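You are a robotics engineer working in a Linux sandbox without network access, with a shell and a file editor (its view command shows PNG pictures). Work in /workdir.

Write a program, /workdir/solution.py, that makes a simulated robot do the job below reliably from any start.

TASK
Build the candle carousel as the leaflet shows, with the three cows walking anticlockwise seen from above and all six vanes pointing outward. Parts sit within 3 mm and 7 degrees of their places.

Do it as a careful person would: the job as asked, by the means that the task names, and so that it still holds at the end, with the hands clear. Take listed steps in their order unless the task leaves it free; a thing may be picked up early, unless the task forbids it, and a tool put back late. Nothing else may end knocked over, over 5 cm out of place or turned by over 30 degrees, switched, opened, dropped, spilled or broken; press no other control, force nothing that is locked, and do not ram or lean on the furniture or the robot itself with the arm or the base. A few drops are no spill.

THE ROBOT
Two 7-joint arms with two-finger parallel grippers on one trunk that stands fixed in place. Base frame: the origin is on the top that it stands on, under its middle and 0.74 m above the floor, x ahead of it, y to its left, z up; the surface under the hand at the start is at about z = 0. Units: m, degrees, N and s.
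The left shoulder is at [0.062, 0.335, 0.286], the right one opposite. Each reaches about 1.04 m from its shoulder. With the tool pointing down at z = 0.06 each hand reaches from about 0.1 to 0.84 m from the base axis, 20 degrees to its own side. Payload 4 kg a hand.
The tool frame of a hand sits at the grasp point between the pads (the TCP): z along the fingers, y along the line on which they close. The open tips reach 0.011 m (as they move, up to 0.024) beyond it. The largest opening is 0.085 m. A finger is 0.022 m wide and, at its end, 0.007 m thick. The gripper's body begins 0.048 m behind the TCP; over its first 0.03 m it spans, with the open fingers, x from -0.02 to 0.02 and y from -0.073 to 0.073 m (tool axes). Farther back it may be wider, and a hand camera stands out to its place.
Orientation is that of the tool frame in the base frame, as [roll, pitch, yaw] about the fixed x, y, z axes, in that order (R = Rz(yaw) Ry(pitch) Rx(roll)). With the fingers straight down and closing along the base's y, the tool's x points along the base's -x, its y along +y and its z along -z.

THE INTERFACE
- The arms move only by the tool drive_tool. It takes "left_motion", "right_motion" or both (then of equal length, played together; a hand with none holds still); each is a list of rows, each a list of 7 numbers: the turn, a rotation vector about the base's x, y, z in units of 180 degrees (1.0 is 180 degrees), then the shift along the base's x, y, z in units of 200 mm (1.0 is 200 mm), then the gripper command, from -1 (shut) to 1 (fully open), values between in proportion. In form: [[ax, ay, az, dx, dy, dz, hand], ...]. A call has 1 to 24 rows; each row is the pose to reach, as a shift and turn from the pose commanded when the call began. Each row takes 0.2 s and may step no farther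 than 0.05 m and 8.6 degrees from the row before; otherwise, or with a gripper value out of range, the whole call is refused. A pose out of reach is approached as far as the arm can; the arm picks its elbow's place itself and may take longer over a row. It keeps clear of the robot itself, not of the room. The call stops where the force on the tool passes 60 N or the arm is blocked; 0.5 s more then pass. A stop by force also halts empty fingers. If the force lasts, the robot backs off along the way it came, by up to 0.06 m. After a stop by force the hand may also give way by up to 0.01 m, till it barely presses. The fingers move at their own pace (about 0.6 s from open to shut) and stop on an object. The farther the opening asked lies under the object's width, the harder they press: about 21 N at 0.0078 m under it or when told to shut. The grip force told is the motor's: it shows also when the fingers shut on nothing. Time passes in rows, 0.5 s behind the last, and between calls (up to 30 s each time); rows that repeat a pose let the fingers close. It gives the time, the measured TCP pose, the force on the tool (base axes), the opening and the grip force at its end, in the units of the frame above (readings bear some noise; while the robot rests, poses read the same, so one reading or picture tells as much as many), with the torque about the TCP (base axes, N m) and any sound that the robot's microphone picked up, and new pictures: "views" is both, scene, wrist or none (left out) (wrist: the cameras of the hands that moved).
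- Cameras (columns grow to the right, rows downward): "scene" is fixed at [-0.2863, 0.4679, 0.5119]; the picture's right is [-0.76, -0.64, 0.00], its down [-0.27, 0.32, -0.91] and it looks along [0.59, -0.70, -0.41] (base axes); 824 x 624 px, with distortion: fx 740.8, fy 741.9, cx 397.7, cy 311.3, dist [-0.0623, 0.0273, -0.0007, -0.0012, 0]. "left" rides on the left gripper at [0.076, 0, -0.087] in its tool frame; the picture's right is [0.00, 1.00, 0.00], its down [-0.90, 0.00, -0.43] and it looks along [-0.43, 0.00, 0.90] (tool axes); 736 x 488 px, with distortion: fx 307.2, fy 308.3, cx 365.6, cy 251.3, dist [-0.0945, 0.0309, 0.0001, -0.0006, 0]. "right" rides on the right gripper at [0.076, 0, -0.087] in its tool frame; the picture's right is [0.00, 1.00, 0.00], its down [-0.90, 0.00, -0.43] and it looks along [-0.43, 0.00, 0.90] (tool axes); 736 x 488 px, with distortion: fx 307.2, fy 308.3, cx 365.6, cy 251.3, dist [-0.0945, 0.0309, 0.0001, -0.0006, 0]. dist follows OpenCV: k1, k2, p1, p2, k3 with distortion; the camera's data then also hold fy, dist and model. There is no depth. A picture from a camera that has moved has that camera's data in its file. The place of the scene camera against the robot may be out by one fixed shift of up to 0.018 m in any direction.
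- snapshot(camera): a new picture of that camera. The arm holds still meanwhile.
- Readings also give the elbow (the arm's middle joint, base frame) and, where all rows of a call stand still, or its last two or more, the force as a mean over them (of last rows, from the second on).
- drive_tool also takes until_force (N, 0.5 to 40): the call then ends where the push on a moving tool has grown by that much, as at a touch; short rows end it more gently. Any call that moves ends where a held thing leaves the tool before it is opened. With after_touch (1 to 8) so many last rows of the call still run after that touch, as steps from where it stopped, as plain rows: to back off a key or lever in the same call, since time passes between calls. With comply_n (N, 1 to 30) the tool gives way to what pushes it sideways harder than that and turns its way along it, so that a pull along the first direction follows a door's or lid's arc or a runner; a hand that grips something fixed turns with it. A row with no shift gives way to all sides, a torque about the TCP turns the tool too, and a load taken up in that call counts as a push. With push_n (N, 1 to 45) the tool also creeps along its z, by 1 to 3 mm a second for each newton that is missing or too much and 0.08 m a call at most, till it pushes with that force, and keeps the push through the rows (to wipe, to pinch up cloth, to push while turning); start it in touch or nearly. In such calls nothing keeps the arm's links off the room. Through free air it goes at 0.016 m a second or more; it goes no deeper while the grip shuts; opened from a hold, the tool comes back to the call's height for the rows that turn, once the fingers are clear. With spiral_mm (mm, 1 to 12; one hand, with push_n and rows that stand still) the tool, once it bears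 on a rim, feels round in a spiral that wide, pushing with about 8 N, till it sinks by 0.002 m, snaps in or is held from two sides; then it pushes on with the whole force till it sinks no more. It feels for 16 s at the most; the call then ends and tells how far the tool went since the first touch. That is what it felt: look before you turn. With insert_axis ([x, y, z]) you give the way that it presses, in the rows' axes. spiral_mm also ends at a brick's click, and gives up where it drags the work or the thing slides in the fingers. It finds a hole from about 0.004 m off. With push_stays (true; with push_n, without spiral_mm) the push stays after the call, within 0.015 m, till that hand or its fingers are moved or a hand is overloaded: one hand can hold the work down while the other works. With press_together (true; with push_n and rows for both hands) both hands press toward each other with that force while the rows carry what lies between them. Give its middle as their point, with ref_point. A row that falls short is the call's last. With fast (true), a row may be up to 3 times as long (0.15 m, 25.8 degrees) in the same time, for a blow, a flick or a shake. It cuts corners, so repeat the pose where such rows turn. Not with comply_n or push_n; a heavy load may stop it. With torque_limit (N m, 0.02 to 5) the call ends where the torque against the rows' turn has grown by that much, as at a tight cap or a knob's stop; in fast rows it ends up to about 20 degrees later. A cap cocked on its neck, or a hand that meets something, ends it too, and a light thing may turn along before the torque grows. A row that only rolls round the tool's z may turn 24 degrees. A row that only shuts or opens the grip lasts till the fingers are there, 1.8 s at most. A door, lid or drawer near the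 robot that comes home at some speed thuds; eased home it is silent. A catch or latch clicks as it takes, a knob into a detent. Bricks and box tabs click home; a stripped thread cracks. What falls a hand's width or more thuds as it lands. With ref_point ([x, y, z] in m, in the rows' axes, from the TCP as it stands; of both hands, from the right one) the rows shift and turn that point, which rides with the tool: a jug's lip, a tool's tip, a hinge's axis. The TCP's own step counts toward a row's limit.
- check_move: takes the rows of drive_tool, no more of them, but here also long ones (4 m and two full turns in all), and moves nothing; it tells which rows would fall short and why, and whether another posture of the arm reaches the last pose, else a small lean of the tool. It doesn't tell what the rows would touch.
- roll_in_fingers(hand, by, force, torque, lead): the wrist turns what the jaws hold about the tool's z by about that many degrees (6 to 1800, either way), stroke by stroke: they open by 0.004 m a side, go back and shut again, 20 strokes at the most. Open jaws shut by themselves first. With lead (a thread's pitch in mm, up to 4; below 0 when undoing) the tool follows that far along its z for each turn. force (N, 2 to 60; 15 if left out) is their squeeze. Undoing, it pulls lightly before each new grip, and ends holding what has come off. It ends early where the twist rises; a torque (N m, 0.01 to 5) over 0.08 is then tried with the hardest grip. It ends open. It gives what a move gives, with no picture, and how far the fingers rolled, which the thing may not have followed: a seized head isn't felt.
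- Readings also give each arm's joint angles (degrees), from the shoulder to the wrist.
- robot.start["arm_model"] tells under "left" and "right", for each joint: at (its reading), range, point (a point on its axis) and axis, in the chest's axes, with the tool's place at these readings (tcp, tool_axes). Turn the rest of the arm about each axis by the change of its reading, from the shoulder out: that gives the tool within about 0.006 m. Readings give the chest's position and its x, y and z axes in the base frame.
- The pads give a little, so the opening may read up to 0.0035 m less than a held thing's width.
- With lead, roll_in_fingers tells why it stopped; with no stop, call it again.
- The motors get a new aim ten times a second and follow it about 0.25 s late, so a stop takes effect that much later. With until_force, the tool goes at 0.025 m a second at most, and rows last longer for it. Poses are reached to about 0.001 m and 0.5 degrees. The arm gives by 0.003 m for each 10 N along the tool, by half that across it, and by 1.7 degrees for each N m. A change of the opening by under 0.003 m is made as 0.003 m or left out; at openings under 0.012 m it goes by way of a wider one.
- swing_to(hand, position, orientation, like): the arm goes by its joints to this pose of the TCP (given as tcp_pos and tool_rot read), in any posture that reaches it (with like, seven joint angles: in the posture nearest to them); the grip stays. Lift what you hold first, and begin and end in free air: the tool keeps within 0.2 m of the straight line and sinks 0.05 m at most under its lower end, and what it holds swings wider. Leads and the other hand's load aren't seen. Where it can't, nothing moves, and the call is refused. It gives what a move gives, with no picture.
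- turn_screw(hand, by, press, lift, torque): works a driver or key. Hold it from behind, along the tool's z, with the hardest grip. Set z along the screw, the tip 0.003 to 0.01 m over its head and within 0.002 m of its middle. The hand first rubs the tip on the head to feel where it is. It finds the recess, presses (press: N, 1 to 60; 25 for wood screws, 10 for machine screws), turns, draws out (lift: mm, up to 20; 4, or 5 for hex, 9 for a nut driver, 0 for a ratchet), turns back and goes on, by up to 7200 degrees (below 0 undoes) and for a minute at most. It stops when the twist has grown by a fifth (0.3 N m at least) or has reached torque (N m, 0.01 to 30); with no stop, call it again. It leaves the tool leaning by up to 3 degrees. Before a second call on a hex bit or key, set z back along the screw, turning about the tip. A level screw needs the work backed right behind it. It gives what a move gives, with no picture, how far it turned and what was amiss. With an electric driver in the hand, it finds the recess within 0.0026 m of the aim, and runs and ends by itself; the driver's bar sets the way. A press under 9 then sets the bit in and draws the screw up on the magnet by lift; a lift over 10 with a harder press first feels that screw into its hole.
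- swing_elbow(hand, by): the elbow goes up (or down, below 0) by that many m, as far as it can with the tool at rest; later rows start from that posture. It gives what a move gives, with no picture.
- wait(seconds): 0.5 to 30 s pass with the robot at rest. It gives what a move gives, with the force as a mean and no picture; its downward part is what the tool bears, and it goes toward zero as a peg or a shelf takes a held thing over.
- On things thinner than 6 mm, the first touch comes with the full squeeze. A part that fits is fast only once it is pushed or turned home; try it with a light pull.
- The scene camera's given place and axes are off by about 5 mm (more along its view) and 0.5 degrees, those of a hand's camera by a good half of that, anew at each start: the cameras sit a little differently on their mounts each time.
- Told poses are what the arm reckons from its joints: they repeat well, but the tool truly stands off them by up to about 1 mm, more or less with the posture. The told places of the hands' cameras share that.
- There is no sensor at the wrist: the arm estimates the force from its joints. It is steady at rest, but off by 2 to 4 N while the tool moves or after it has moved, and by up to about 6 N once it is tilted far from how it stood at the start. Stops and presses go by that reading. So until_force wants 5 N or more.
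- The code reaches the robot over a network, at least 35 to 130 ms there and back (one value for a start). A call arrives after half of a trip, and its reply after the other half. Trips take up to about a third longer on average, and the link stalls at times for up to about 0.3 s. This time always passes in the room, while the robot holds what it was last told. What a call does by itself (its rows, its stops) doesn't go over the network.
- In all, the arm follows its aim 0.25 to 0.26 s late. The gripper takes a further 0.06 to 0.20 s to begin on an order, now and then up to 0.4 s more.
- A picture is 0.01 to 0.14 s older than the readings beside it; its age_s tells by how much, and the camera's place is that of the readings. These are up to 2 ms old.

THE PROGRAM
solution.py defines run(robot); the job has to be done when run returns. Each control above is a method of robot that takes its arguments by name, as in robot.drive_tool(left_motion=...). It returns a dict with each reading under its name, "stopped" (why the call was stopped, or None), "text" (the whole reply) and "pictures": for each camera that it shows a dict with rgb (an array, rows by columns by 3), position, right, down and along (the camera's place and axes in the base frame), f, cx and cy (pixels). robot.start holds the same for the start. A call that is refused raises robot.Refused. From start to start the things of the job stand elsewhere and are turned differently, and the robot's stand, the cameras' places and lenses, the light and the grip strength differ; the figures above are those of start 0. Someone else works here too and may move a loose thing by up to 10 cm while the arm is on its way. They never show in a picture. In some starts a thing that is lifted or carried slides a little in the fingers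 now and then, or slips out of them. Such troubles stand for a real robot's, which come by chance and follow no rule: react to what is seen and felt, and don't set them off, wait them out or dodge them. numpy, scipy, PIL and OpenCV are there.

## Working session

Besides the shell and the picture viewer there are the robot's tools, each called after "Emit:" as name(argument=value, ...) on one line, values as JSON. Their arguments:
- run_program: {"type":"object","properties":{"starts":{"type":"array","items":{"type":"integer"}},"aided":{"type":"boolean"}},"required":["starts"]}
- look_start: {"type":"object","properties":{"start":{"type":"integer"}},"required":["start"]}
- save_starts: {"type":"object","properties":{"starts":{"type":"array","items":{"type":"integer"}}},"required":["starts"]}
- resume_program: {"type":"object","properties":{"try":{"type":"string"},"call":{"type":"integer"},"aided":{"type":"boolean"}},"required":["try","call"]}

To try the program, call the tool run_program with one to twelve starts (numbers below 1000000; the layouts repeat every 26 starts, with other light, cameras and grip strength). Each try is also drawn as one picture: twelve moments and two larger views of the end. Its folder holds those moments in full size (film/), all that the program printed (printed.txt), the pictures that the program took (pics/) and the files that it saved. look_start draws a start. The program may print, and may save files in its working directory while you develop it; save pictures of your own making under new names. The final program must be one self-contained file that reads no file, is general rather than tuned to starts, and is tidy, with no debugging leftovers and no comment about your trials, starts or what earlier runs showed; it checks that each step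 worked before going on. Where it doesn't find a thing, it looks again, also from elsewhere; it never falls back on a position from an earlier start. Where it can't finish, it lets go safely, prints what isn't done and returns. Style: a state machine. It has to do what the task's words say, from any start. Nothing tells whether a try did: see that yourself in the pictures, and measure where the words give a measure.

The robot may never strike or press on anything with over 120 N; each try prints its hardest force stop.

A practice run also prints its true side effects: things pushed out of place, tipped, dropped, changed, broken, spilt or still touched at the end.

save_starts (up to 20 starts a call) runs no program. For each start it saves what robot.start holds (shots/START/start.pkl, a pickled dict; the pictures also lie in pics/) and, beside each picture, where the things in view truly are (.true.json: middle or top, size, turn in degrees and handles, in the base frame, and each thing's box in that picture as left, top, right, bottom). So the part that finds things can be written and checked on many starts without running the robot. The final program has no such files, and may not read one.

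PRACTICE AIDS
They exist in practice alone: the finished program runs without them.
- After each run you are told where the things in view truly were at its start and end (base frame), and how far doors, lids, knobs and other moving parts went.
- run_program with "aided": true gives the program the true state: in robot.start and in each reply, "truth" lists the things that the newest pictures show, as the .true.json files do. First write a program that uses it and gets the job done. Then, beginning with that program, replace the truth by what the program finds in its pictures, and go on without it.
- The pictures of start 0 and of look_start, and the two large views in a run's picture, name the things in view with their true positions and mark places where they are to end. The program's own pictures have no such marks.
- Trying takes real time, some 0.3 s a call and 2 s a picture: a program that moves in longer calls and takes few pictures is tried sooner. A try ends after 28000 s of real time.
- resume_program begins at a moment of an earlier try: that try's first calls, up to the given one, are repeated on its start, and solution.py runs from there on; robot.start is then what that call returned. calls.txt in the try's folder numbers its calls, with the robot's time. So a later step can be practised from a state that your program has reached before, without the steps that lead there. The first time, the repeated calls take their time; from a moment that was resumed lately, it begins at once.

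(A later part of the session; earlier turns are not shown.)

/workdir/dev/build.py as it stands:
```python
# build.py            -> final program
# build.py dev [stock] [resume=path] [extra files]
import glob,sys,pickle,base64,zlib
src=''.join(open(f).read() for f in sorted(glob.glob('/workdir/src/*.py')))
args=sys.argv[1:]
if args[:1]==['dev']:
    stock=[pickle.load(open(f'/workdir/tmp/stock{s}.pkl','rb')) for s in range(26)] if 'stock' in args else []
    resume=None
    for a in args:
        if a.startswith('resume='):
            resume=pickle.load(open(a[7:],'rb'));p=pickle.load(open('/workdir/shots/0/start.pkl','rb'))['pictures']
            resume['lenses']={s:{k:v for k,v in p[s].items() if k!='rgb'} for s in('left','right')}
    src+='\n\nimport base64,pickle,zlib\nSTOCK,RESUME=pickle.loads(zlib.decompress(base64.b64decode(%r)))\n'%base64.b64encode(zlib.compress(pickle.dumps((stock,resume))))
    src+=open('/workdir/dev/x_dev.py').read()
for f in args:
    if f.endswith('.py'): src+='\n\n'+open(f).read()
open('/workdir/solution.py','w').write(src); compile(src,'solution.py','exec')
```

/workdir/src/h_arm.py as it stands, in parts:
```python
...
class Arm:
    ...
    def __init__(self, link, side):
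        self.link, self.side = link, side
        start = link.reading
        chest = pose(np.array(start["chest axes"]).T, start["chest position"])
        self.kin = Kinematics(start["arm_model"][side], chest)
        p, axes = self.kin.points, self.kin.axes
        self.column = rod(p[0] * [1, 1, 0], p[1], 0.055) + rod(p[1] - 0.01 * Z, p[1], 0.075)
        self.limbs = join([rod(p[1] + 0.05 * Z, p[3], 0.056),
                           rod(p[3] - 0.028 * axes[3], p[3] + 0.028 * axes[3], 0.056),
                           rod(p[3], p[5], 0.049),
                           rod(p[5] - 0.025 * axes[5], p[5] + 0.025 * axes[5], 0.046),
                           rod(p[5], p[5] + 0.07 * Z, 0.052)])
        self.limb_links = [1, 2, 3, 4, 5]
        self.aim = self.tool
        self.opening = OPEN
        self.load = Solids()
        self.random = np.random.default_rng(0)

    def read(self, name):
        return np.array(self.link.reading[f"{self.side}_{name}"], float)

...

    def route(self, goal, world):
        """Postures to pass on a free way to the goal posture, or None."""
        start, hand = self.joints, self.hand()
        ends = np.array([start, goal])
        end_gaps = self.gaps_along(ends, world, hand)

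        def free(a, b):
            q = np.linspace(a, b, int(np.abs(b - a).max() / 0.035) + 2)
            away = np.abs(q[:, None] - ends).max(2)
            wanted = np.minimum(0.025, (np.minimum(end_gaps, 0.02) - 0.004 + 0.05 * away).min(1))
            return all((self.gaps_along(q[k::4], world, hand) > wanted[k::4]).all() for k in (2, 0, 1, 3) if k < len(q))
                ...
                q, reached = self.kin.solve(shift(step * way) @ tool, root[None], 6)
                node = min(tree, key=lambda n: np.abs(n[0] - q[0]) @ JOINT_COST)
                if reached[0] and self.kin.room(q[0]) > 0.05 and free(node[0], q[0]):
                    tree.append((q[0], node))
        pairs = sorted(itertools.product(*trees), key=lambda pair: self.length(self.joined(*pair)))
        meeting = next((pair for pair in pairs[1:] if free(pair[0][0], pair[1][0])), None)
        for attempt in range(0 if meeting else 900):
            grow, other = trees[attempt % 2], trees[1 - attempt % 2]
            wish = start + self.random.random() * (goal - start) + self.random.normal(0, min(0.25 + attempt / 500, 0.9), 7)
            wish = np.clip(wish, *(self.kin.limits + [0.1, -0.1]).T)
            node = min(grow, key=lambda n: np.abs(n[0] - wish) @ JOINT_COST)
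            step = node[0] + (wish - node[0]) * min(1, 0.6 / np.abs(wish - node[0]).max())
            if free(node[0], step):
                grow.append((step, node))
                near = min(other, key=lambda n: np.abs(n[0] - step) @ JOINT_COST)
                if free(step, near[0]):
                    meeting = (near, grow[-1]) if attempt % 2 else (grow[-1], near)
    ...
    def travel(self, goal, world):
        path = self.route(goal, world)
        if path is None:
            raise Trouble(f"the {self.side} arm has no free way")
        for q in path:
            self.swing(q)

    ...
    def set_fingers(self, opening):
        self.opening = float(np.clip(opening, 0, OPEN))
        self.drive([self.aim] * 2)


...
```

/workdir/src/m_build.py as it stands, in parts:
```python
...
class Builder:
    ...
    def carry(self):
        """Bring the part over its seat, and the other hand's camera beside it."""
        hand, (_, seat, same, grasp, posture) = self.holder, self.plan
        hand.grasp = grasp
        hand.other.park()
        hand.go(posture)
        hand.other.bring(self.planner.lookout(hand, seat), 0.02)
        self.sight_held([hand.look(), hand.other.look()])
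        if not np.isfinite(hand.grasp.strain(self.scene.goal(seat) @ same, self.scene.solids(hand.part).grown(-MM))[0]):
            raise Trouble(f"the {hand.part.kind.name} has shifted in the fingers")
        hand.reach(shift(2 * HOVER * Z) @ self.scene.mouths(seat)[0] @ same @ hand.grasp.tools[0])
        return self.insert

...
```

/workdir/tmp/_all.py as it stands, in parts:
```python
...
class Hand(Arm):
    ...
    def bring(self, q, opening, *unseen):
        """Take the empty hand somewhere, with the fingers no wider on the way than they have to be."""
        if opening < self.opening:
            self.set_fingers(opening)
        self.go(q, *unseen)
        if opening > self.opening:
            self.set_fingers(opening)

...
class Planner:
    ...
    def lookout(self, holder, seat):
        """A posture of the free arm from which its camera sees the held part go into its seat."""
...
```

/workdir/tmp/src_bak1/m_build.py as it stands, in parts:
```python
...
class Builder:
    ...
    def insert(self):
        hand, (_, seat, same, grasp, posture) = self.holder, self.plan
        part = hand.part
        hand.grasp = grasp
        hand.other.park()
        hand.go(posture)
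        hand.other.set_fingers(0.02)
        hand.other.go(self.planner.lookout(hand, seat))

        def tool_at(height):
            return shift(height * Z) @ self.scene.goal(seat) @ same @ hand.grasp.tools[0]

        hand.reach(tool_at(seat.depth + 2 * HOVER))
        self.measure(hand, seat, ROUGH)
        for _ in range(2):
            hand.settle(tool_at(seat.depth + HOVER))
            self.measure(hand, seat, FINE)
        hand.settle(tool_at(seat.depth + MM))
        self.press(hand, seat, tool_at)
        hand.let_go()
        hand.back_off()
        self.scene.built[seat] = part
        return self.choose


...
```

View /workdir/tmp/m.png

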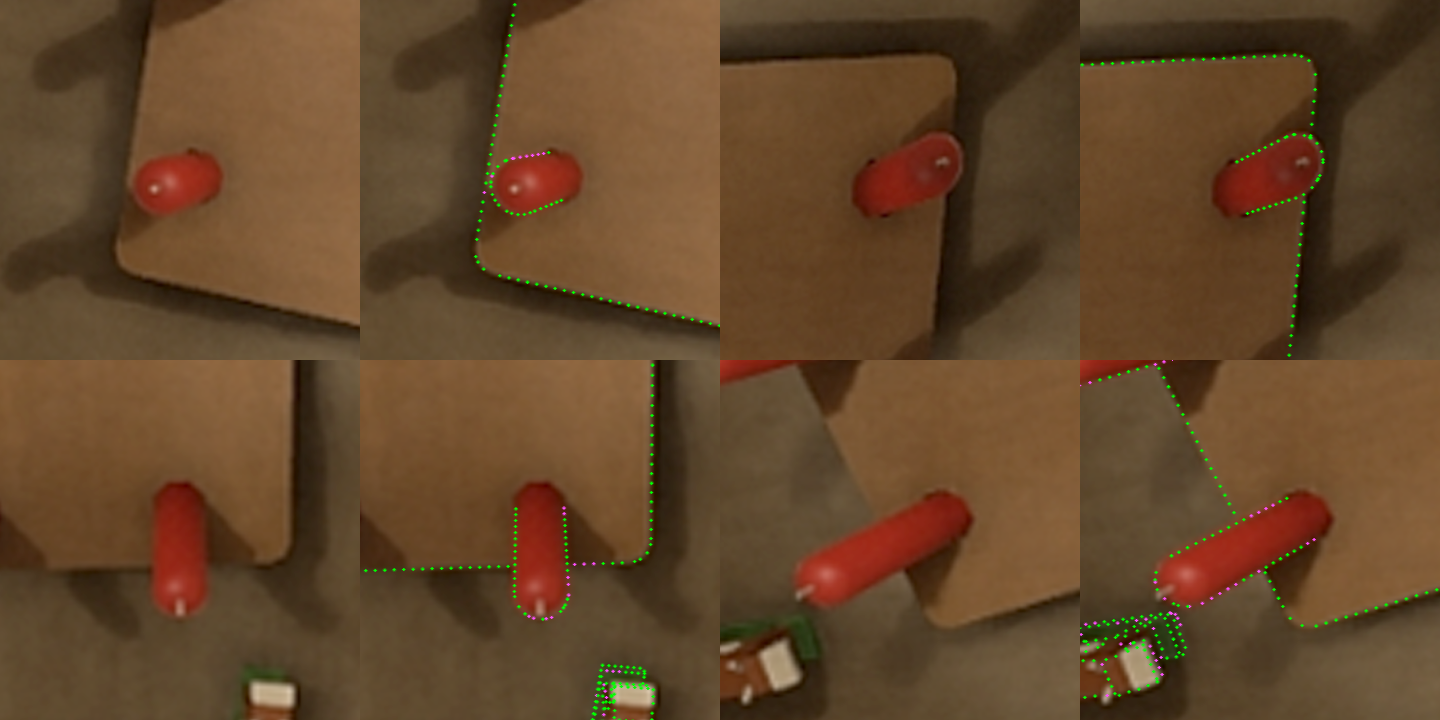

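```bash
cd /workdir && sleep 150; tail -n +7 tmp/f0.txt tmp/f1.txt; export OPENBLAS_NUM_THREADS=1; timeout 400 python3 dev/t_fake.py 0; grep -v -e step -e '  measure' tmp/fake/start0/log.txt | cut -c1-200 | grep -v -e EXAMINE -e INSERT -e RELEASE -e CHOOSE
```

```text
==> tmp/f0.txt <==
6 27s 6s can(1.4 t0 y-0 c0.54 s0.62) . MISS pillar | refound pillar
7 27s 3s can(1.3 t0 y-0 c0.57 s0.63) .  | refound
8 26s 3s can(1.8 t0 y-0 c0.54 s0.65) .  | refound
9 39s 7s pla(6.1 t-0 y-1 c0.91 s0.58) hub(1.9 t180 y-0 c0.91 s0.66) can(1.3 t0 y0 c0.53 s0.60) cro(0.6 t0 y2 c0.41 s0.63) cow(3.1 t8 y1 c0.32 s0.66) .  | refound crossbar
10 26s 4s cow(23.3 t134 y40 c0.80 s0.31) .  | refound cow
11 25s 3s can(1.6 t0 y-0 c0.54 s0.61) can(5.5 t178 y-0 c0.64 s0.57) . van(1.5 t0 y-0 c0.59 s0.79)  | refound

==> tmp/f1.txt <==
19 23s 3s .  | refound
20 27s 3s can(0.3 t0 y0 c0.54 s0.57) can(1.2 t0 y-0 c0.55 s0.59) .  | refound
21 26s 2s can(2.5 t0 y-0 c0.53 s0.61) can(1.6 t4 y0 c0.66 s0.55) platt(c0.31 s0.38) .  | refound
22 24s 3s can(1.4 t0 y-0 c0.60 s0.62) can(2.1 t0 y0 c0.55 s0.58) .  | refound
23 27s 4s cow(2.5 t1 y-1 c0.38 s0.70) . van(2.0 t-0 y1 c0.69 s0.71) MISS cow | refound pillar cow
24 24s 3s can(0.5 t0 y-0 c0.54 s0.60) can(0.6 t0 y-0 c0.56 s0.59)  | refound
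25 25s 3s can(1.0 t0 y0 c0.56 s0.60) .  | refound
== 0 Setback: the right arm has no free way.
Not built in: 5 x vane
built 11 troubles 1 calls 312 real 68
    picks 13 aside 1 passes 3 lay 1
[0 0s 1r] PICK left platter at [295.65 172.51  91.56] up[-0.18 -0.    0.98] cost 0.64 w8 o22 z[ 0.  0. -1.] x[-1.  0.  0.] tip[  0.   0. 100.]
[10 0s 1r] CARRY seat 0 cost 0.29 w8 o22 z[ 0.  0. -1.] x[-1. -0. -0.] tip[ -0.   0. 100.]
[20 0s 7r] PICK right cow at [ 391.1  -397.45   20.1 ] up[-0.01 -0.02  1.  ] cost 3.74 w12 o18 z[-0.5   0.   -0.87] x[ 0.87  0.   -0.5 ] tip[-1.17  0.   14.9 ]
[31 0s 7r] CARRY seat 1 cost 1.45 w12 o18 z[-0.5  -0.   -0.87] x[ 0.87  0.   -0.5 ] tip[-1.17  0.   14.9 ]
[47 0s 13r] PICK right cow at [352.64  16.64   6.84] up[ 0.01 -1.   -0.02] cost 6.35 w35 o49 z[ 0.  1. -0.] x[0. 0. 1.] tip[-3.3  3.   1.4]
[57 0s 15r] PASS_ON cost 5.13 w12 o26 z[ 0.71  0.   -0.71] x[0.71 0.   0.71] tip[-1.88  0.   17.88]
[67 0s 16r] CARRY seat 3 cost 1.44 w12 o26 z[ 0.71  0.   -0.71] x[0.71 0.   0.71] tip[-1.88 -0.   17.88]
[82 0s 19r] PICK left cow ASIDE at [ 168.06 -294.88   16.25] up[-0.91  0.01  0.4 ] cost 1.00 w12 o26 z[1. 0. 0.] x[-0.  0.  1.] tip[ 4.  0. 20.]
[91 0s 19r] LAY_DOWN 
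[97 0s 22r] PICK left cow at [140.    37.    17.18] up[-0.91  0.01  0.4 ] cost 9.40 w12 o26 z[1. 0. 0.] x[ 0.  0. -1.] tip[-1.  0. 25.]
[103 0s 23r] PASS_ON cost 8.88 w14 o28 z[-0.26  0.    0.97] x[-0.97  0.   -0.26] tip[-4.55  0.    7.2 ]
[113 0s 26r] PASS_ON cost 4.76 w42 o56 z[ 0.    0.26 -0.97] x[0.   0.97 0.26] tip[ 2.35  1.55 16.3 ]
[124 0s 26r] CARRY seat 2 cost 0.54 w42 o56 z[-0.    0.26 -0.97] x[-0.    0.97  0.26] tip[ 2.35  1.55 16.3 ]
[138 0s 31r] PICK right pillar at [ 410.53 -244.15   81.75] up[ 0. -0.  1.] cost 0.51 w18 o32 z[ 0.  0. -1.] x[-0.5  -0.87  0.  ] tip[ 0.  0. 95.]
[148 0s 32r] CARRY seat 4 cost 0.27 w18 o32 z[ 0. -0. -1.] x[-0.5  -0.87 -0.  ] tip[-0. -0. 95.]
[161 0s 35r] PICK right pillar at [ 410.76 -300.37   81.67] up[ 0. -0.  1.] cost 0.59 w18 o32 z[ 0.  0. -1.] x[ 0.71 -0.71  0.  ] tip[ 0.  0. 95.]
[170 0s 35r] CARRY seat 5 cost 0.37 w18 o32 z[ 0. -0. -1.] x[ 0.71 -0.71  0.  ] tip[-0. -0. 95.]
[182 0s 42r] PICK left candle at [ 293.59 -301.06   44.97] up[0. 0. 1.] cost 0.84 w14 o28 z[ 0.  0. -1.] x[-0.97 -0.26  0.  ] tip[ 0.  0. 26.]
[192 0s 43r] CARRY seat 6 cost 0.31 w14 o28 z[-0. -0. -1.] x[-0.97 -0.26  0.  ] tip[-0.01  0.01 26.  ]
[203 0s 46r] PICK left candle at [ 233.4  -301.91   44.34] up[-0.  0.  1.] cost 0.88 w14 o28 z[ 0.  0. -1.] x[-0.97 -0.26  0.  ] tip[ 0.  0. 26.]
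[212 0s 47r] CARRY seat 7 cost 0.34 w14 o28 z[-0. -0. -1.] x[-0.97 -0.26  0.  ] tip[-0.02  0.02 26.  ]
[223 0s 50r] PICK right crossbar at [338.34 145.67   6.19] up[-0.  0.  1.] cost 1.28 w24 o38 z[ 0.  0. -1.] x[1. 0. 0.] tip[0.  0.  2.5]
[233 0s 50r] CARRY seat 8 cost 0.39 w24 o38 z[ 0. -0. -1.] x[1. 0. 0.] tip[-0.   0.   2.5]
[247 0s 53r] PICK left hub at [106.12 -77.32  12.53] up[-0. -0.  1.] cost 0.58 w54 o68 z[ 0.  0. -1.] x[ 0. -1.  0.] tip[ 0.   0.  14.5]
[258 0s 54r] CARRY seat 9 cost 0.24 w54 o68 z[ 0. -0. -1.] x[-0. -1.  0.] tip[-0.   0.  14.5]
[269 0s 59r] PICK left vane at [ 443.75 -109.56   30.  ] up[-0.  0.  1.] cost 1.17 w10 o24 z[ 0.  0. -1.] x[1. 0. 0.] tip[8.   0.   5.75]
[278 0s 59r] CARRY seat 11 cost 0.41 w10 o24 z[-0. -0. -1.] x[ 1. -0. -0.] tip[7.98 0.01 5.75]
[288 0s 64r] PICK left vane at [439.36 -33.57  30.12] up[0.   0.01 1.  ] cost 1.12 w10 o24 z[ 0.  0. -1.] x[-1.  0.  0.] tip[8.   0.   5.75]
[297 0s 64r] CARRY seat 14 cost 0.42 w10 o24 z[ 0.  0. -1.] x[-1.  0. -0.] tip[ 8.02 -0.01  5.75]
[300 0s 68r] TROUBLE the right arm has no free way
[300 0s 68r] GIVE_UP 
[312 0s 68r] END 11
```

```bash
cd /workdir && python3 - <<'E'
p='/workdir/src/h_arm.py';s=open(p).read()
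s=s.replace('''    def route(self, goal, world):
        """Postures to pass on a free way to the goal posture, or None."""
        start, hand = self.joints, self.hand()''','''    def route(self, goal, world, seed=0):
        """Postures to pass on a free way to the goal posture, or None."""
        start, hand, random = self.joints, self.hand(), np.random.default_rng(seed)''')
s=s.replace("wish = start + self.random.random() * (goal - start) + self.random.normal(","wish = start + random.random() * (goal - start) + random.normal(")
s=s.replace("        self.random = np.random.default_rng(0)\n","")
s=s.replace("        path = self.route(goal, world)\n","        path = next(filter(None, (self.route(goal, world, seed) for seed in range(4))), None)\n")
open(p,'w').write(s)
p='/workdir/src/m_build.py';s=open(p).read()
s=s.replace('''        hand.other.bring(self.planner.lookout(hand, seat), 0.02)
''','''        hand.other.set_fingers(0.02)
        hand.other.go(self.planner.lookout(hand, seat))
''')
open(p,'w').write(s)
E
python3 dev/build.py dev stock
```

```text
(no output)
```

Emit:
run_program(starts=[0,4])

```text
start 0: the program ran to its end; ended at 1159 s after 1223 calls; force stops 0; side effects: none; picture: runs/015_start0/film.png
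truly, at the start (base frame, m): carousel base middle [0.292, -0.096, 0.009], turned -92.0 degrees; carousel platter middle [0.295, 0.171, 0.084], turned -106.0 degrees; wooden cow middle [0.391, -0.397, 0.02], turned 27.0 degrees; wooden cow middle [0.168, -0.295, 0.016], turned -176.0 degrees; wooden cow middle [0.353, 0.017, 0.007], turned -49.0 degrees; carousel pillar middle [0.41, -0.244, 0.082], turned -90.0 degrees; carousel candle middle [0.233, -0.302, 0.045], turned -90.0 degrees; carousel pillar middle [0.41, -0.3, 0.082], turned -90.0 degrees; carousel candle middle [0.293, -0.301, 0.045], turned -90.0 degrees; carousel crossbar middle [0.338, 0.145, 0.006], turned -80.0 degrees; carousel hub middle [0.106, -0.077, 0.013], turned -100.0 degrees; carousel vane middle [0.444, 0.142, 0.029], turned 0.0 degrees; carousel vane middle [0.426, 0.218, 0.01], turned -169.0 degrees; carousel vane middle [0.439, -0.034, 0.029], turned -169.0 degrees; carousel vane middle [0.183, -0.119, 0.01], turned 76.0 degrees; carousel vane middle [0.444, -0.11, 0.029], turned 0.0 degrees
truly, at the end (base frame, m): carousel base middle [0.292, -0.096, 0.009], turned -92.0 degrees; carousel platter middle [0.292, -0.096, 0.087], turned -35.0 degrees; wooden cow middle [0.274, -0.04, 0.034], turned -157.0 degrees; wooden cow middle [0.168, -0.295, 0.016], turned -176.0 degrees; wooden cow middle [0.323, -0.098, 0.044], turned 85.0 degrees; carousel pillar middle [0.41, -0.244, 0.082], turned -90.0 degrees; carousel candle middle [0.233, -0.302, 0.045], turned -90.0 degrees; carousel pillar middle [0.41, -0.3, 0.082], turned -90.0 degrees; carousel candle middle [0.293, -0.301, 0.045], turned -90.0 degrees; carousel crossbar middle [0.338, 0.145, 0.006], turned -80.0 degrees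; carousel hub middle [0.106, -0.077, 0.013], turned -100.0 degrees; carousel vane middle [0.444, 0.142, 0.029], turned 0.0 degrees; carousel vane middle [0.426, 0.218, 0.01], turned -169.0 degrees; carousel vane middle [0.439, -0.034, 0.029], turned -169.0 degrees; carousel vane middle [0.183, -0.119, 0.01], turned 76.0 degrees; carousel vane middle [0.444, -0.11, 0.029], turned 0.0 degrees
Setback: the platter does not go in.
Setback: the platter slipped in the left hand.
Setback: the cow is not where it was expected.
Setback: the cow does not go in.
Setback: the cow and its seat cannot be made out.
Setback: the cow does not go in.
Not built in: 2 x cow, 2 x pillar, 2 x candle, 1 x crossbar, 1 x hub, 6 x vane
built 2 troubles 6 calls 1222 real 1526

start 4: the program ran to its end; ended at 198 s after 139 calls; force stops 0; side effects: none; picture: runs/015_start4/film.png
truly, at the start (base frame, m): carousel base middle [0.232, -0.13, 0.009], turned -90.0 degrees; carousel platter middle [0.171, 0.128, 0.083], turned 139.0 degrees; wooden cow middle [0.13, -0.234, 0.007], turned -51.0 degrees; wooden cow middle [0.152, -0.278, 0.02], turned -28.0 degrees; wooden cow middle [0.307, -0.236, 0.007], turned 78.0 degrees; carousel pillar middle [0.39, -0.344, 0.082], turned -100.0 degrees; carousel candle middle [0.237, -0.367, 0.045], turned -91.0 degrees; carousel pillar middle [0.38, -0.4, 0.082], turned -100.0 degrees; carousel candle middle [0.297, -0.369, 0.045], turned -91.0 degrees; carousel crossbar middle [0.303, 0.14, 0.006], turned -107.0 degrees; carousel hub middle [0.08, -0.143, 0.013], turned -141.0 degrees; carousel vane middle [0.413, 0.151, 0.01], turned 164.0 degrees; carousel vane middle [0.304, 0.139, 0.017], turned -1.0 degrees;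 carousel vane middle [0.33, 0.097, 0.023], turned -17.0 degrees; carousel vane middle [0.393, -0.097, 0.029], turned 0.0 degrees; carousel vane middle [0.302, -0.034, 0.01], turned -12.0 degrees
truly, at the end (base frame, m): carousel base middle [0.232, -0.13, 0.009], turned -90.0 degrees; carousel platter middle [0.232, -0.13, 0.087], turned 150.0 degrees; wooden cow middle [0.13, -0.234, 0.007], turned -51.0 degrees; wooden cow middle [0.307, 0.07, 0.012], turned 72.0 degrees; wooden cow middle [0.307, -0.236, 0.007], turned 78.0 degrees; carousel pillar middle [0.39, -0.344, 0.082], turned -100.0 degrees; carousel candle middle [0.237, -0.367, 0.045], turned -91.0 degrees; carousel pillar middle [0.38, -0.4, 0.082], turned -100.0 degrees; carousel candle middle [0.297, -0.369, 0.045], turned -91.0 degrees; carousel crossbar middle [0.303, 0.14, 0.006], turned -107.0 degrees; carousel hub middle [0.08, -0.143, 0.013], turned -141.0 degrees; carousel vane middle [0.413, 0.151, 0.01], turned 164.0 degrees; carousel vane middle [0.304, 0.139, 0.017], turned -1.0 degrees; carousel vane middle [0.329, 0.086, 0.023], turned -35.0 degrees; carousel vane middle [0.403, -0.122, 0.029], turned 2.0 degrees; carousel vane middle [0.301, -0.027, 0.01], turned -4.0 degrees
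Setback: the cow is not where it was expected.
Setback: the cow is not where it was expected.
Setback: there is no room for the cow.
Setback: the cow is not where it was expected.
Setback: there is no room for the cow.
Setback: there is no room for the cow.
Not built in: 3 x cow, 2 x pillar, 2 x candle, 1 x crossbar, 1 x hub, 6 x vane
built 1 troubles 6 calls 138 real 246
```

```bash
cd /workdir && head -60 runs/015_start0/log.txt | cut -c1-220; grep -n -E "PICK|PASS|CARRY|TROUBLE|RECOVER|LAY|RELEASE|SURVEY|STOPPED|REFUSED" runs/015_start0/log.txt | cut -c1-200
```

```text
[0 0s 0r] CHOOSE 
[0 0s 1r] PICK left platter at [295.65 172.51  91.56] up[-0.18 -0.    0.98] cost 0.64 w8 o22 z[ 0.  0. -1.] x[-1.  0.  0.] tip[  0.   0. 100.]
[7 13s 10r]   sight platter 1 [ 0.51 -0.15 -0.04] mm [0.01 0.07 0.01] deg sup 0.89 cov 0.99
[11 20s 14r] EXAMINE 
[12 20s 15r]   sight platter 1 [-0.09  0.16  0.16] mm [ 0.19 -0.67  0.18] deg sup 0.84 cov 0.97
[12 20s 15r] CARRY seat 0 cost 0.29 w8 o22 z[-0.01 -0.01 -1.  ] x[-1.   -0.    0.01] tip[ 1.22  0.24 99.61]
[20 36s 36r]   sight platter 2 [0.1  0.09 2.93] mm [-0.02 -3.94  0.02] deg sup 0.53 cov 0.94
[21 38s 38r] INSERT 
[23 38s 40r]   measure: part [0.42 0.16 0.01] mm [-0.51  0.41 -0.38] deg parent [ 0.35 -0.7   0.97] mm [-0.06 -0.1   0.01] deg [0.61 0.87] | off [-0.15  0.4  18.94] mm [ 0.81  0.49 -0.36] deg
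[26 39s 43r]   measure: part [-0.31  0.31  0.12] mm [0.2  0.27 0.54] deg parent [0.1  0.08 0.01] mm [ 0.13 -0.02 -0.07] deg [0.62 0.87] | off [-0.13  0.15 15.97] mm [-0.09 -0.35  0.67] deg
[27 40s 43r]    step [-0.37  0.38 14.57] lag [-0.24 -0.13 -0.13] F [0.  0.5 0. ]
[28 41s 45r]    step [-0.07  0.48 13.37] lag [ 0.06 -0.03  0.17] F [-1.1  0.  -0.4]
[29 42s 46r]    step [-0.17  0.37 12.47] lag [-0.04  0.07  0.77] F [-1.   0.2  2.3]
[30 43s 46r]    step [ 0.13  0.28 12.37] lag [ 0.26 -0.23  2.17] F [-1.1  0.6  5.4]
[33 44s 49r]   measure: part [ 0.06 -0.27  0.09] mm [-0.1   0.32 -0.02] deg parent [ 0.01 -0.05  0.01] mm [-0.02 -0.    0.03] deg [0.62 0.88] | off [ 0.15  0.21 16.05] mm [ 0.21 -0.52  0.62] deg
[36 45s 52r]   measure: part [-0.2   0.02 -0.17] mm [ 0.07 -0.18  0.16] deg parent [-0.2   0.08 -0.07] mm [ 0.03  0.02 -0.02] deg [0.62 0.86] | off [ 0.57  0.13 16.  ] mm [-0.09  0.01  0.32] deg
[39 46s 56r]   measure: part [-0.16 -0.1  -0.15] mm [-0.01 -0.12  0.  ] deg parent [-0.07  0.2  -0.15] mm [-0.02  0.03  0.02] deg [0.62 0.86] | off [ 0.28 -0.02 15.6 ] mm [-0.19  0.04 -0.19] deg
[40 47s 57r]    step [-0.11  0.13 14.4 ] lag [-0.16  0.03 -0.24] F [ 0.5 -0.8 -1.1]
[41 48s 58r]    step [-0.21  0.23 12.7 ] lag [-0.26  0.13 -0.44] F [ 1.5 -0.7 -1.7]
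[42 49s 58r]    step [ 0.5   0.12 11.59] lag [ 0.24  0.03 -0.04] F [ 1.3 -0.1 -2.2]
[43 50s 59r]    step [ 0.19  0.03 10.1 ] lag [ 0.14 -0.07 -0.04] F [ 1.7  0.1 -1.5]
[44 50s 60r]    step [0.39 0.13 8.6 ] lag [ 0.34  0.03 -0.04] F [ 2.2  0.7 -1.9]
[45 51s 61r]    step [0.49 0.23 7.3 ] lag [0.44 0.13 0.16] F [ 1.4  0.6 -1.6]
[46 52s 62r]    step [0.59 0.03 5.5 ] lag [ 0.54 -0.07 -0.14] F [ 0.2  0.  -2.5]
[47 53s 64r]    step [ 0.39 -0.17  4.3 ] lag [ 0.34 -0.27  0.16] F [ 0.3  0.6 -2.6]
[48 54s 65r]    step [ 0.59 -0.17  3.4 ] lag [ 0.54 -0.27  0.76] F [-0.3  0.8 -0.7]
[49 54s 65r]    step [ 0.59 -0.27  3.4 ] lag [ 0.54 -0.37  2.26] F [-0.5  1.4  2.3]
[50 55s 66r]    step [ 0.6  -0.48  3.39] lag [ 0.34 -0.57  3.76] F [-1.3  1.6  5.7]
[53 57s 71r]   measure: part [ 1.45 -0.12 -0.04] mm [-0.19 -0.62 -0.19] deg parent [ 0.12 -0.19  0.11] mm [-0.06 -0.04  0.02] deg [0.63 0.88] | off [-0.76 -0.96 16.54] mm [-0.65  0.57 -0.41] deg
[56 58s 74r]   measure: part [-0.16  0.19  0.61] mm [0.15 0.01 0.46] deg parent [0.08 0.02 0.18] mm [ 0.01 -0.04 -0.02] deg [0.63 0.87] | off [-0.24 -1.18 14.96] mm [-0.01  0.07  0.58] deg
[59 60s 77r]   measure: part [ 0.03 -0.21 -0.18] mm [ 0.1   0.14 -0.39] deg parent [-0.12 -0.07 -0.04] mm [0.03 0.14 0.1 ] deg [0.63 0.83] | off [-0.19 -0.91 16.03] mm [-0.03 -0.19  0.09] deg
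[60 61s 78r]    step [ 0.78  0.15 14.83] lag [0.32 0.04 0.09] F [-0.5  0.4  0.7]
[61 61s 78r]    step [ 0.78  0.25 13.13] lag [ 0.32  0.14 -0.11] F [0.4 1.3 0.8]
[62 62s 79r]    step [ 0.78  0.45 11.53] lag [ 0.32  0.34 -0.21] F [0.  0.8 2.1]
[63 63s 81r]    step [ 0.69  0.46 10.76] lag [ 0.62 -0.16  0.49] F [-1.3 -0.9 -1. ]
[64 64s 81r]    step [0.81 0.57 9.06] lag [ 0.72 -0.26  0.29] F [-0.8  0.1 -0.7]
[65 65s 82r]    step [0.18 0.75 7.36] lag [0.12 0.34 0.09] F [-1.8 -0.6  0.4]
[66 66s 83r]    step [0.1  0.88 5.88] lag [0.22 0.04 0.09] F [-0.6  0.4  1.5]
[67 66s 84r]    step [0.5  0.58 4.48] lag [ 0.62 -0.26  0.19] F [-1.3  0.6  2.2]
[68 67s 85r]    step [0.4  0.58 3.68] lag [ 0.52 -0.26  0.89] F [-1.2  1.4  3.4]
[69 68s 86r]    step [0.5  0.38 3.68] lag [ 0.62 -0.46  2.39] F [-1.5  2.   6.7]
[72 70s 91r]   measure: part [ 1.87 -0.21 -0.13] mm [-1.18 -1.98  0.53] deg parent [ 0.43  0.07 -0.22] mm [-0.08  0.02 -0.08] deg [0.59 0.88] | off [-0.83 -1.67 16.05] mm [-0.97  1.36  0.17] deg
[75 71s 94r]   measure: part [-0.53 -0.08 -0.08] mm [-0.06  0.96 -0.24] deg parent [-0.27  0.05  0.08] mm [ 0.13  0.03 -0.01] deg [0.54 0.82] | off [-0.32  1.29 15.61] mm [ 0.76 -0.09 -0.1 ] deg
[78 72s 97r]   measure: part [-0.17  0.38  0.17] mm [0.19 0.14 0.18] deg parent [0.28 0.17 0.02] mm [ 0.08 -0.14 -0.08] deg [0.53 0.86] | off [ 0.4   0.08 16.2 ] mm [ 0.24 -0.3   0.12] deg
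[81 74s 101r]   measure: part [ 0.03 -0.23 -0.19] mm [-0.32 -0.02  0.04] deg parent [-0.3  -0.07  0.11] mm [-0.01  0.13  0.08] deg [0.56 0.82] | off [ 0.22  1.25 15.91] mm [ 0.41 -0.17  0.09] deg
[84 75s 104r]   measure: part [ 0.04 -0.04  0.15] mm [-0.09 -0.38 -0.1 ] deg parent [-0.01  0.06 -0.08] mm [ 0.02 -0.14 -0.05] deg [0.53 0.86] | off [ 0.37  1.18 16.35] mm [0.18 0.23 0.03] deg
[87 76s 107r]   measure: part [-0.06 -0.06  0.06] mm [ 0.09 -0.1   0.35] deg parent [ 0.05 -0.01 -0.  ] mm [-0.01 -0.02 -0.02] deg [0.51 0.86] | off [-0.6   0.84 16.7 ] mm [-0.01  0.26  0.41] deg
[88 77s 108r]    step [-0.54 -0.77 14.6 ] lag [ 0.26 -0.39 -0.28] F [ 0.  -0.5  0.1]
[89 78s 108r]    step [-0.74 -0.87 13.4 ] lag [ 0.06 -0.49  0.02] F [ 0.1 -0.2  0.6]
[90 79s 109r]    step [-0.45 -1.1  12.57] lag [ 0.16 -0.29  0.72] F [ 2.2 -1.5  2.2]
[91 80s 111r]    step [-0.45 -1.08 12.59] lag [ 0.36 -0.49  2.22] F [ 2.4 -1.4  4.8]
[92 80s 112r]    step [-0.26 -1.49 12.49] lag [ 0.56 -0.69  3.62] F [ 2.1 -0.8  8.4]
[95 81s 115r]   measure: part [ 0.68 -0.13  0.31] mm [ 0.19 -1.4  -0.24] deg parent [ 0.09 -0.09  0.  ] mm [-0.11  0.11  0.09] deg [0.58 0.88] | off [-0.45  0.72 16.42] mm [-1.2   0.6   0.08] deg
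[98 83s 118r]   measure: part [0.01 0.04 0.93] mm [-0.23 -0.27 -0.2 ] deg parent [ 0.05 -0.01 -0.06] mm [ 0.13 -0.16 -0.12] deg [0.48 0.85] | off [ 0.34  0.09 16.78] mm [-0.34  0.88  0.04] deg
[101 84s 121r]   measure: part [ 0.23 -0.04  0.2 ] mm [ 0.17 -0.15  0.47] deg parent [-0.12 -0.11 -0.08] mm [-0.08  0.17  0.09] deg [0.58 0.88] | off [ 0.23 -0.64 17.35] mm [-0.42  0.08  0.37] deg
[104 86s 124r]   measure: part [-0.43  0.5   0.42] mm [0.13 0.03 0.38] deg parent [0.38 0.11 0.13] mm [-0.05 -0.04  0.  ] deg [0.59 0.88] | off [ 0.76  0.69 15.58] mm [0.07 0.15 0.3 ] deg
[107 87s 126r]   measure: part [-0.01 -0.03 -0.22] mm [ 0.05  0.05 -0.06] deg parent [ 0.   -0.02  0.03] mm [ 0.05  0.08 -0.02] deg [0.56 0.86] | off [ 0.27  0.58 15.94] mm [0.   0.04 0.26] deg
[110 88s 129r]   measure: part [ 0.46 -0.03 -0.42] mm [ 0.   -0.13 -0.51] deg parent [-0.2  -0.27 -0.13] mm [-0.05 -0.03  0.02] deg [0.57 0.88] | off [ 0.77  0.59 16.33] mm [ 0.06 -0.31 -0.31] deg
[111 89s 130r]    step [-1.07  1.01 14.24] lag [-0.11 -0.21 -0.03] F [ 0.   0.9 -0.2]
[112 90s 131r]    step [-0.98  0.6  13.93] lag [-0.01 -0.41  1.17] F [0.1 0.8 2.1]
2:[0 0s 1r] PICK left platter at [295.65 172.51  91.56] up[-0.18 -0.    0.98] cost 0.64 w8 o22 z[ 0.  0. -1.] x[-1.  0.  0.] tip[  0.   0. 100.]
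6:[12 20s 15r] CARRY seat 0 cost 0.29 w8 o22 z[-0.01 -0.01 -1.  ] x[-1.   -0.    0.01] tip[ 1.22  0.24 99.61]
105:[205 138s 221r] TROUBLE the platter does not go in
106:[205 138s 221r] RECOVER 
109:[208 142s 226r] CARRY seat 0 cost 0.24 w8 o22 z[-0.21  0.   -0.98] x[-0.98  0.07  0.21] tip[17.66 -0.98 97.77]
193:[403 250s 453r]   STOPPED drive_tool stopped in row 3 (left hand): the held thing left the tool; the commanded pose is now the measured one  
194:[403 250s 453r] TROUBLE the platter slipped in the left hand
195:[403 250s 453r] RECOVER 
196:[406 255s 456r] SURVEY 
198:[459 375s 554r] PICK right platter at [ 275.71 -118.98  101.71] up[0.2  0.22 0.96] cost 1.33 w8 o22 z[ 0.  0. -1.] x[-0.71 -0.71  0.  ] tip[  0.   0. 100.]
202:[470 400s 572r] CARRY seat 0 cost 0.40 w8 o22 z[-0.02 -0.02 -1.  ] x[-0.71 -0.71  0.03] tip[  1.48   1.97 100.4 ]
224:[509 433s 621r] RELEASE 
227:[513 436s 629r] PICK left cow at [352.81  16.61   7.2 ] up[ 0.01 -1.   -0.03] cost 6.34 w35 o49 z[ 0.  1. -0.] x[ 0. -0. -1.] tip[-3.3  3.   1.4]
232:[523 455s 645r] PASS_ON cost 5.03 w12 o26 z[-0.71  0.   -0.71] x[-0.71  0.    0.71] tip[-6.12  0.   17.88]
236:[539 486s 681r] TROUBLE the cow is not where it was expected
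237:[539 486s 681r] RECOVER 
240:[540 486s 684r] PASS_ON cost 8.68 w35 o49 z[0.   0.97 0.26] x[ 0.    0.26 -0.97] tip[-3.3   2.9   2.18]
244:[551 499s 702r] PASS_ON cost 3.94 w42 o56 z[ 0.    0.26 -0.97] x[0.   0.97 0.26] tip[ 2.35  1.55 16.3 ]
248:[565 520s 728r] CARRY seat 3 cost 1.02 w42 o56 z[ 0.07  0.57 -0.81] x[0.02 0.82 0.58] tip[ 0.53  3.56 13.39]
345:[767 652s 929r] TROUBLE the cow does not go in
346:[767 652s 929r] RECOVER 
349:[769 653s 931r] CARRY seat 3 cost 0.31 w42 o56 z[-0.02  0.28 -0.96] x[-0.01  0.96  0.28] tip[ 2.32  2.15 18.95]
379:[821 696s 992r] RELEASE 
381:[825 700s 998r] TROUBLE the cow and its seat cannot be made out
382:[825 700s 998r] RECOVER 
383:[825 700s 998r] SURVEY 
385:[878 820s 1082r] PICK left cow at [ 386.07 -125.25   29.48] up[ 0.17 -0.98 -0.1 ] cost 5.84 w35 o49 z[ 0.  1. -0.] x[ 0. -0. -1.] tip[-3.3  0.5 -5.6]
390:[886 837s 1096r] PASS_ON cost 3.96 w42 o56 z[ 0.    0.26 -0.97] x[0.   0.97 0.26] tip[ 2.35  1.55 16.3 ]
394:[902 862s 1126r] CARRY seat 3 cost 0.47 w42 o56 z[-0.01  0.28 -0.96] x[0.   0.96 0.28] tip[ 1.46  1.25 15.86]
413:[940 909s 1186r] RELEASE 
416:[944 912s 1192r] PICK right cow at [ 390.86 -396.67   21.72] up[ 0.   -0.03  1.  ] cost 7.79 w42 o56 z[ 0.   -0.26 -0.97] x[ 0.    0.97 -0.26] tip[ 2.35 -1.55 16.3 ]
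421:[956 936s 1216r] PASS_ON cost 7.32 w14 o28 z[-0.87  0.    0.5 ] x[-0.5   0.   -0.87] tip[-5.6  0.   2.9]
422:[957 945s 1224r]   REFUSED swing_to {'hand': 'right', 'position': [0.5521468909551258, -0.1441683193037414, 0.29367634349607824], 'like': [48.61384376459407, 10.327368960281264, 34.403064270386444
426:[974 968s 1255r] PASS_ON cost 3.65 w42 o56 z[ 0.    0.26 -0.97] x[0.   0.97 0.26] tip[ 2.35  1.55 16.3 ]
430:[986 984s 1275r] CARRY seat 1 cost 0.51 w42 o56 z[ 0.01  0.25 -0.97] x[-0.01  0.97  0.25] tip[ 1.52  1.99 16.97]
548:[1210 1134s 1506r] TROUBLE the cow does not go in
550:[1215 1142s 1514r]   STOPPED drive_tool stopped in row 4 (right hand): the force on the tool changed by as much as was asked; the commanded pose now lies on the row's line, as far along as the too
```

```bash
cd /workdir && cat runs/015_start4/log.txt | cut -c1-220
```

```text
[0 0s 0r] CHOOSE 
[0 0s 1r] PICK right platter at [171.33 129.28  91.04] up[-0.13 -0.11  0.99] cost 1.21 w8 o22 z[ 0.  0. -1.] x[-0.26 -0.97  0.  ] tip[  0.   0. 100.]
[5 10s 8r]   sight platter 1 [-0.19  0.36  0.1 ] mm [-0.18  0.02 -0.05] deg sup 0.91 cov 0.97
[9 17s 12r] EXAMINE 
[10 17s 14r]   sight platter 1 [-0.74  0.11  0.52] mm [0.13 0.1  0.14] deg sup 0.87 cov 0.93
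[10 17s 14r] CARRY seat 0 cost 0.65 w8 o22 z[ 0.  0. -1.] x[-0.26 -0.97 -0.  ] tip[ 0.52  0.2  98.89]
[11 20s 17r]   REFUSED swing_to {'hand': 'right', 'position': [0.2318952326630928, -0.12993443688694864, 0.1796357544244993], 'like': [-9.721757270769707, 14.57877232675357, -68.29641564753065, 127.0631840949485, 17.9721
[19 35s 37r]   sight platter 2 [ 0.93 -1.57  4.55] mm [-2.16 -0.58 -0.97] deg sup 0.54 cov 0.89
[20 37s 39r] INSERT 
[22 37s 41r]   measure: part [-1.01  0.92 -2.29] mm [-0.36  1.23  0.78] deg parent [0.51 0.19 0.53] mm [-0.1  -0.12 -0.09] deg [0.7  0.89] | off [ 0.24  1.4  17.03] mm [1.05 0.82 0.93] deg
[25 38s 44r]   measure: part [-0.19  0.95 -0.72] mm [ 1.13 -0.43  0.04] deg parent [-0.38  0.24  0.16] mm [-0.05 -0.02  0.05] deg [0.74 0.91] | off [-0.15 -0.42 14.93] mm [ 0.2  -0.89 -0.04] deg
[28 40s 47r]   measure: part [ 0.25 -0.7  -1.18] mm [ 1.02 -0.15 -0.09] deg parent [-0.07 -0.56 -0.41] mm [-0.13  0.08 -0.02] deg [0.88 0.92] | off [-0.06 -0.13 15.23] mm [ 0.45 -1.62 -0.12] deg
[31 41s 51r]   measure: part [0.47 0.38 0.38] mm [ 0.15 -0.11  0.01] deg parent [0.28 0.31 0.4 ] mm [ 0.03 -0.04 -0.02] deg [0.9  0.91] | off [ 0.32 -0.13 15.6 ] mm [ 0.39 -1.25 -0.08] deg
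[34 43s 54r]   measure: part [-0.34  0.52  0.01] mm [ 0.04 -0.01  0.02] deg parent [ 0.02  0.23 -0.08] mm [ 0.01 -0.01  0.04] deg [0.9  0.91] | off [ 1.2   0.51 15.5 ] mm [ 0.4  -1.28 -0.11] deg
[37 44s 58r]   measure: part [-0.05 -0.35 -0.04] mm [ 0.07 -0.02 -0.  ] deg parent [-0.14 -0.12 -0.01] mm [ 0.04 -0.01 -0.02] deg [0.9  0.91] | off [-0.68  0.27 15.83] mm [-0.08  0.42 -0.08] deg
[38 46s 59r]    step [ 0.97 -1.16 14.13] lag [ 0.22 -0.36 -0.31] F [0.1 0.9 0. ]
[39 46s 60r]    step [ 0.77 -1.06 13.03] lag [ 0.02 -0.26  0.09] F [0.3 0.9 0.3]
[40 47s 61r]    step [ 0.77 -0.86 11.73] lag [ 0.02 -0.06  0.29] F [-0.1  0.4  0.3]
[41 48s 62r]    step [ 1.07 -1.16  9.93] lag [ 0.32 -0.36 -0.01] F [0.8 0.2 0.5]
[42 49s 63r]    step [ 1.47 -0.96  9.73] lag [ 0.42 -0.16  1.29] F [0.9 0.3 3.3]
[43 50s 64r]    step [ 1.42 -0.91  9.73] lag [0.52 0.04 2.79] F [ 0.4 -0.2  7.3]
[46 51s 68r]   measure: part [0.29 0.12 0.19] mm [-0.11  0.02 -0.08] deg parent [0.2  0.11 0.12] mm [-0.03  0.01 -0.03] deg [0.91 0.92] | off [-1.16 -0.36 15.4 ] mm [-0.1   0.5  -0.13] deg
[49 53s 71r]   measure: part [-0.43 -0.01  0.06] mm [0.02 0.02 0.03] deg parent [-0.05 -0.06 -0.08] mm [-0.01  0.    0.04] deg [0.91 0.9 ] | off [-0.37  0.13 16.54] mm [ 0.07  0.   -0.14] deg
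[52 54s 75r]   measure: part [-0.15 -0.2  -0.08] mm [-0.01  0.01 -0.04] deg parent [-0.21 -0.12 -0.05] mm [-0.03 -0.01 -0.01] deg [0.9  0.91] | off [-0.25  0.18 16.42] mm [0.11 0.01 0.33] deg
[53 56s 76r]    step [-0.49  0.16 14.92] lag [-0.13  0.28 -0.04] F [ 0.  -0.3 -0.2]
[54 56s 76r]    step [-0.39  0.06 13.62] lag [-0.03  0.18  0.16] F [-0.4  0.   0.1]
[55 57s 78r]    step [-0.29 -0.24 12.12] lag [ 0.07 -0.12  0.16] F [-0.3  0.5 -0.1]
[56 58s 78r]    step [-0.29 -0.04 10.72] lag [0.07 0.08 0.26] F [-0.4  0.3  0. ]
[57 59s 79r]    step [-0.29  0.36  9.22] lag [0.07 0.48 0.26] F [-0.2  0.5  0.4]
[58 60s 80r]    step [-0.49  0.26  7.62] lag [-0.13  0.38  0.16] F [-0.3  0.7  0. ]
[59 60s 81r]    step [-0.59 -0.24  6.02] lag [-0.23 -0.12  0.06] F [ 0.2  0.5 -0.1]
[60 61s 82r]    step [-0.59 -0.44  4.62] lag [-0.23 -0.32  0.16] F [ 0.   0.4 -0.6]
[61 62s 83r]    step [-0.29 -0.24  2.82] lag [ 0.07 -0.12 -0.14] F [ 0.1  0.6 -0.1]
[62 63s 84r]    step [-0.39 -0.24  1.62] lag [-0.03 -0.12  0.16] F [ 0.5  0.5 -0.1]
[63 64s 85r]    step [-0.49 -0.14 -0.08] lag [-0.13 -0.02 -0.04] F [0.3 0.8 0. ]
[64 65s 86r]    step [-0.54 -0.09 -0.18] lag [-0.03  0.18  1.36] F [0.3 0.  3.7]
[65 65s 87r]    step [-0.29 -0.04 -0.18] lag [0.07 0.38 2.86] F [-0.9 -1.6 10.4]
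[66 66s 88r] RELEASE 
[70 70s 94r]   measure: part [ 0.43 -1.24  0.41] mm [ 0.06 -0.09  0.02] deg parent [-0.7  -1.2   0.46] mm [-0.02  0.02  0.  ] deg [0.93 0.91] | off [ 0.41  0.1  -0.23] mm [0.13 0.   0.34] deg
[70 70s 94r] CHOOSE 
[70 70s 96r] PICK right cow at [ 151.41 -279.18   20.3 ] up[0.01 0.   1.  ] cost 3.60 w12 o26 z[-0.71  0.   -0.71] x[-0.71  0.    0.71] tip[-6.12  0.   17.88]
[77 87s 109r]   sight cow 1 [-1.01  0.74 -1.64] mm [-0.09  3.31 -0.97] deg sup 0.75 cov 0.75
[77 87s 109r]   sight cow 1 [ 0.65  0.08 -2.07] mm [ 0.13 -7.42 -0.61] deg sup 0.76 cov 0.62
[81 93s 115r] EXAMINE 
[82 93s 116r]   sight cow 1 [-0.63 -1.01  0.69] mm [ 0.45  0.42 -4.01] deg sup 0.66 cov -0.06
[82 93s 116r] TROUBLE the cow is not where it was expected
[82 93s 116r] RECOVER 
[82 93s 116r] EXAMINE 
[83 93s 117r]   sight cow 1 [ 0.51 -1.15  1.92] mm [ 0.5  -1.76 -4.25] deg sup 0.67 cov 0.08
[83 93s 117r] CARRY seat 3 cost 2.11 w12 o16 z[-0.73 -0.06 -0.68] x[-0.68 -0.04  0.73] tip[-6.41  0.42 15.99]
[92 111s 140r]   sight cow 2 [-0.36 -1.5   0.39] mm [-1.18  0.2  -2.35] deg sup 0.34 cov 0.30
[92 111s 140r] TROUBLE the cow is not where it was expected
[92 111s 140r] RECOVER 
[92 111s 140r] EXAMINE 
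[93 111s 141r]   sight cow 1 [-0.97 -3.76  1.08] mm [ -4.25   2.92 -10.27] deg sup 0.67 cov 0.20
[93 111s 143r] PASS_ON cost 9.10 w35 o49 z[ 0.   -0.5   0.87] x[0.   0.87 0.5 ] tip[-3.3 -3.   6.6]
[104 134s 169r]   sight cow 2 [1.85 1.65 0.8 ] mm [ 3.83 -7.71  2.32] deg sup 0.44 cov 0.38
[111 144s 181r] EXAMINE 
[112 144s 182r]   sight cow 1 [ 0.14  3.58 -0.22] mm [ 0.08 -0.09  9.45] deg sup 0.76 cov 0.71
[112 144s 184r] PASS_ON cost 5.26 w12 o26 z[-0.71  0.   -0.71] x[-0.71  0.    0.71] tip[-6.12  0.   17.88]
[116 148s 190r]   sight cow 2 [-0.06  0.11 -0.11] mm [0.17 0.23 0.59] deg sup 0.79 cov 0.71
[123 159s 201r] EXAMINE 
[124 159s 202r]   sight cow 1 [13.35  4.45 28.02] mm [  2.49 -68.82   6.87] deg sup 0.42 cov 0.13
[124 159s 202r] LAY_DOWN 
[124 159s 203r] TROUBLE there is no room for the cow
[124 159s 203r] RECOVER 
[124 159s 203r] EXAMINE 
[125 159s 205r]   sight cow 1 [8.64 4.11 0.9 ] mm [ 8.88 -0.96 -1.01] deg sup 0.35 cov 0.15
[125 159s 205r] TROUBLE the cow is not where it was expected
[125 159s 205r] RECOVER 
[125 159s 205r] LAY_DOWN 
[125 159s 206r] TROUBLE there is no room for the cow
[125 159s 206r] RECOVER 
[125 159s 206r] LAY_DOWN 
[125 159s 207r] TROUBLE there is no room for the cow
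[125 159s 207r] GIVE_UP 
[133 188s 235r]   STOPPED drive_tool stopped in row 20 (right hand): the force on the tool changed by as much as was asked; the commanded pose now lies on the row's line, as far along as the tool got  
[138 198s 246r] END 1
```

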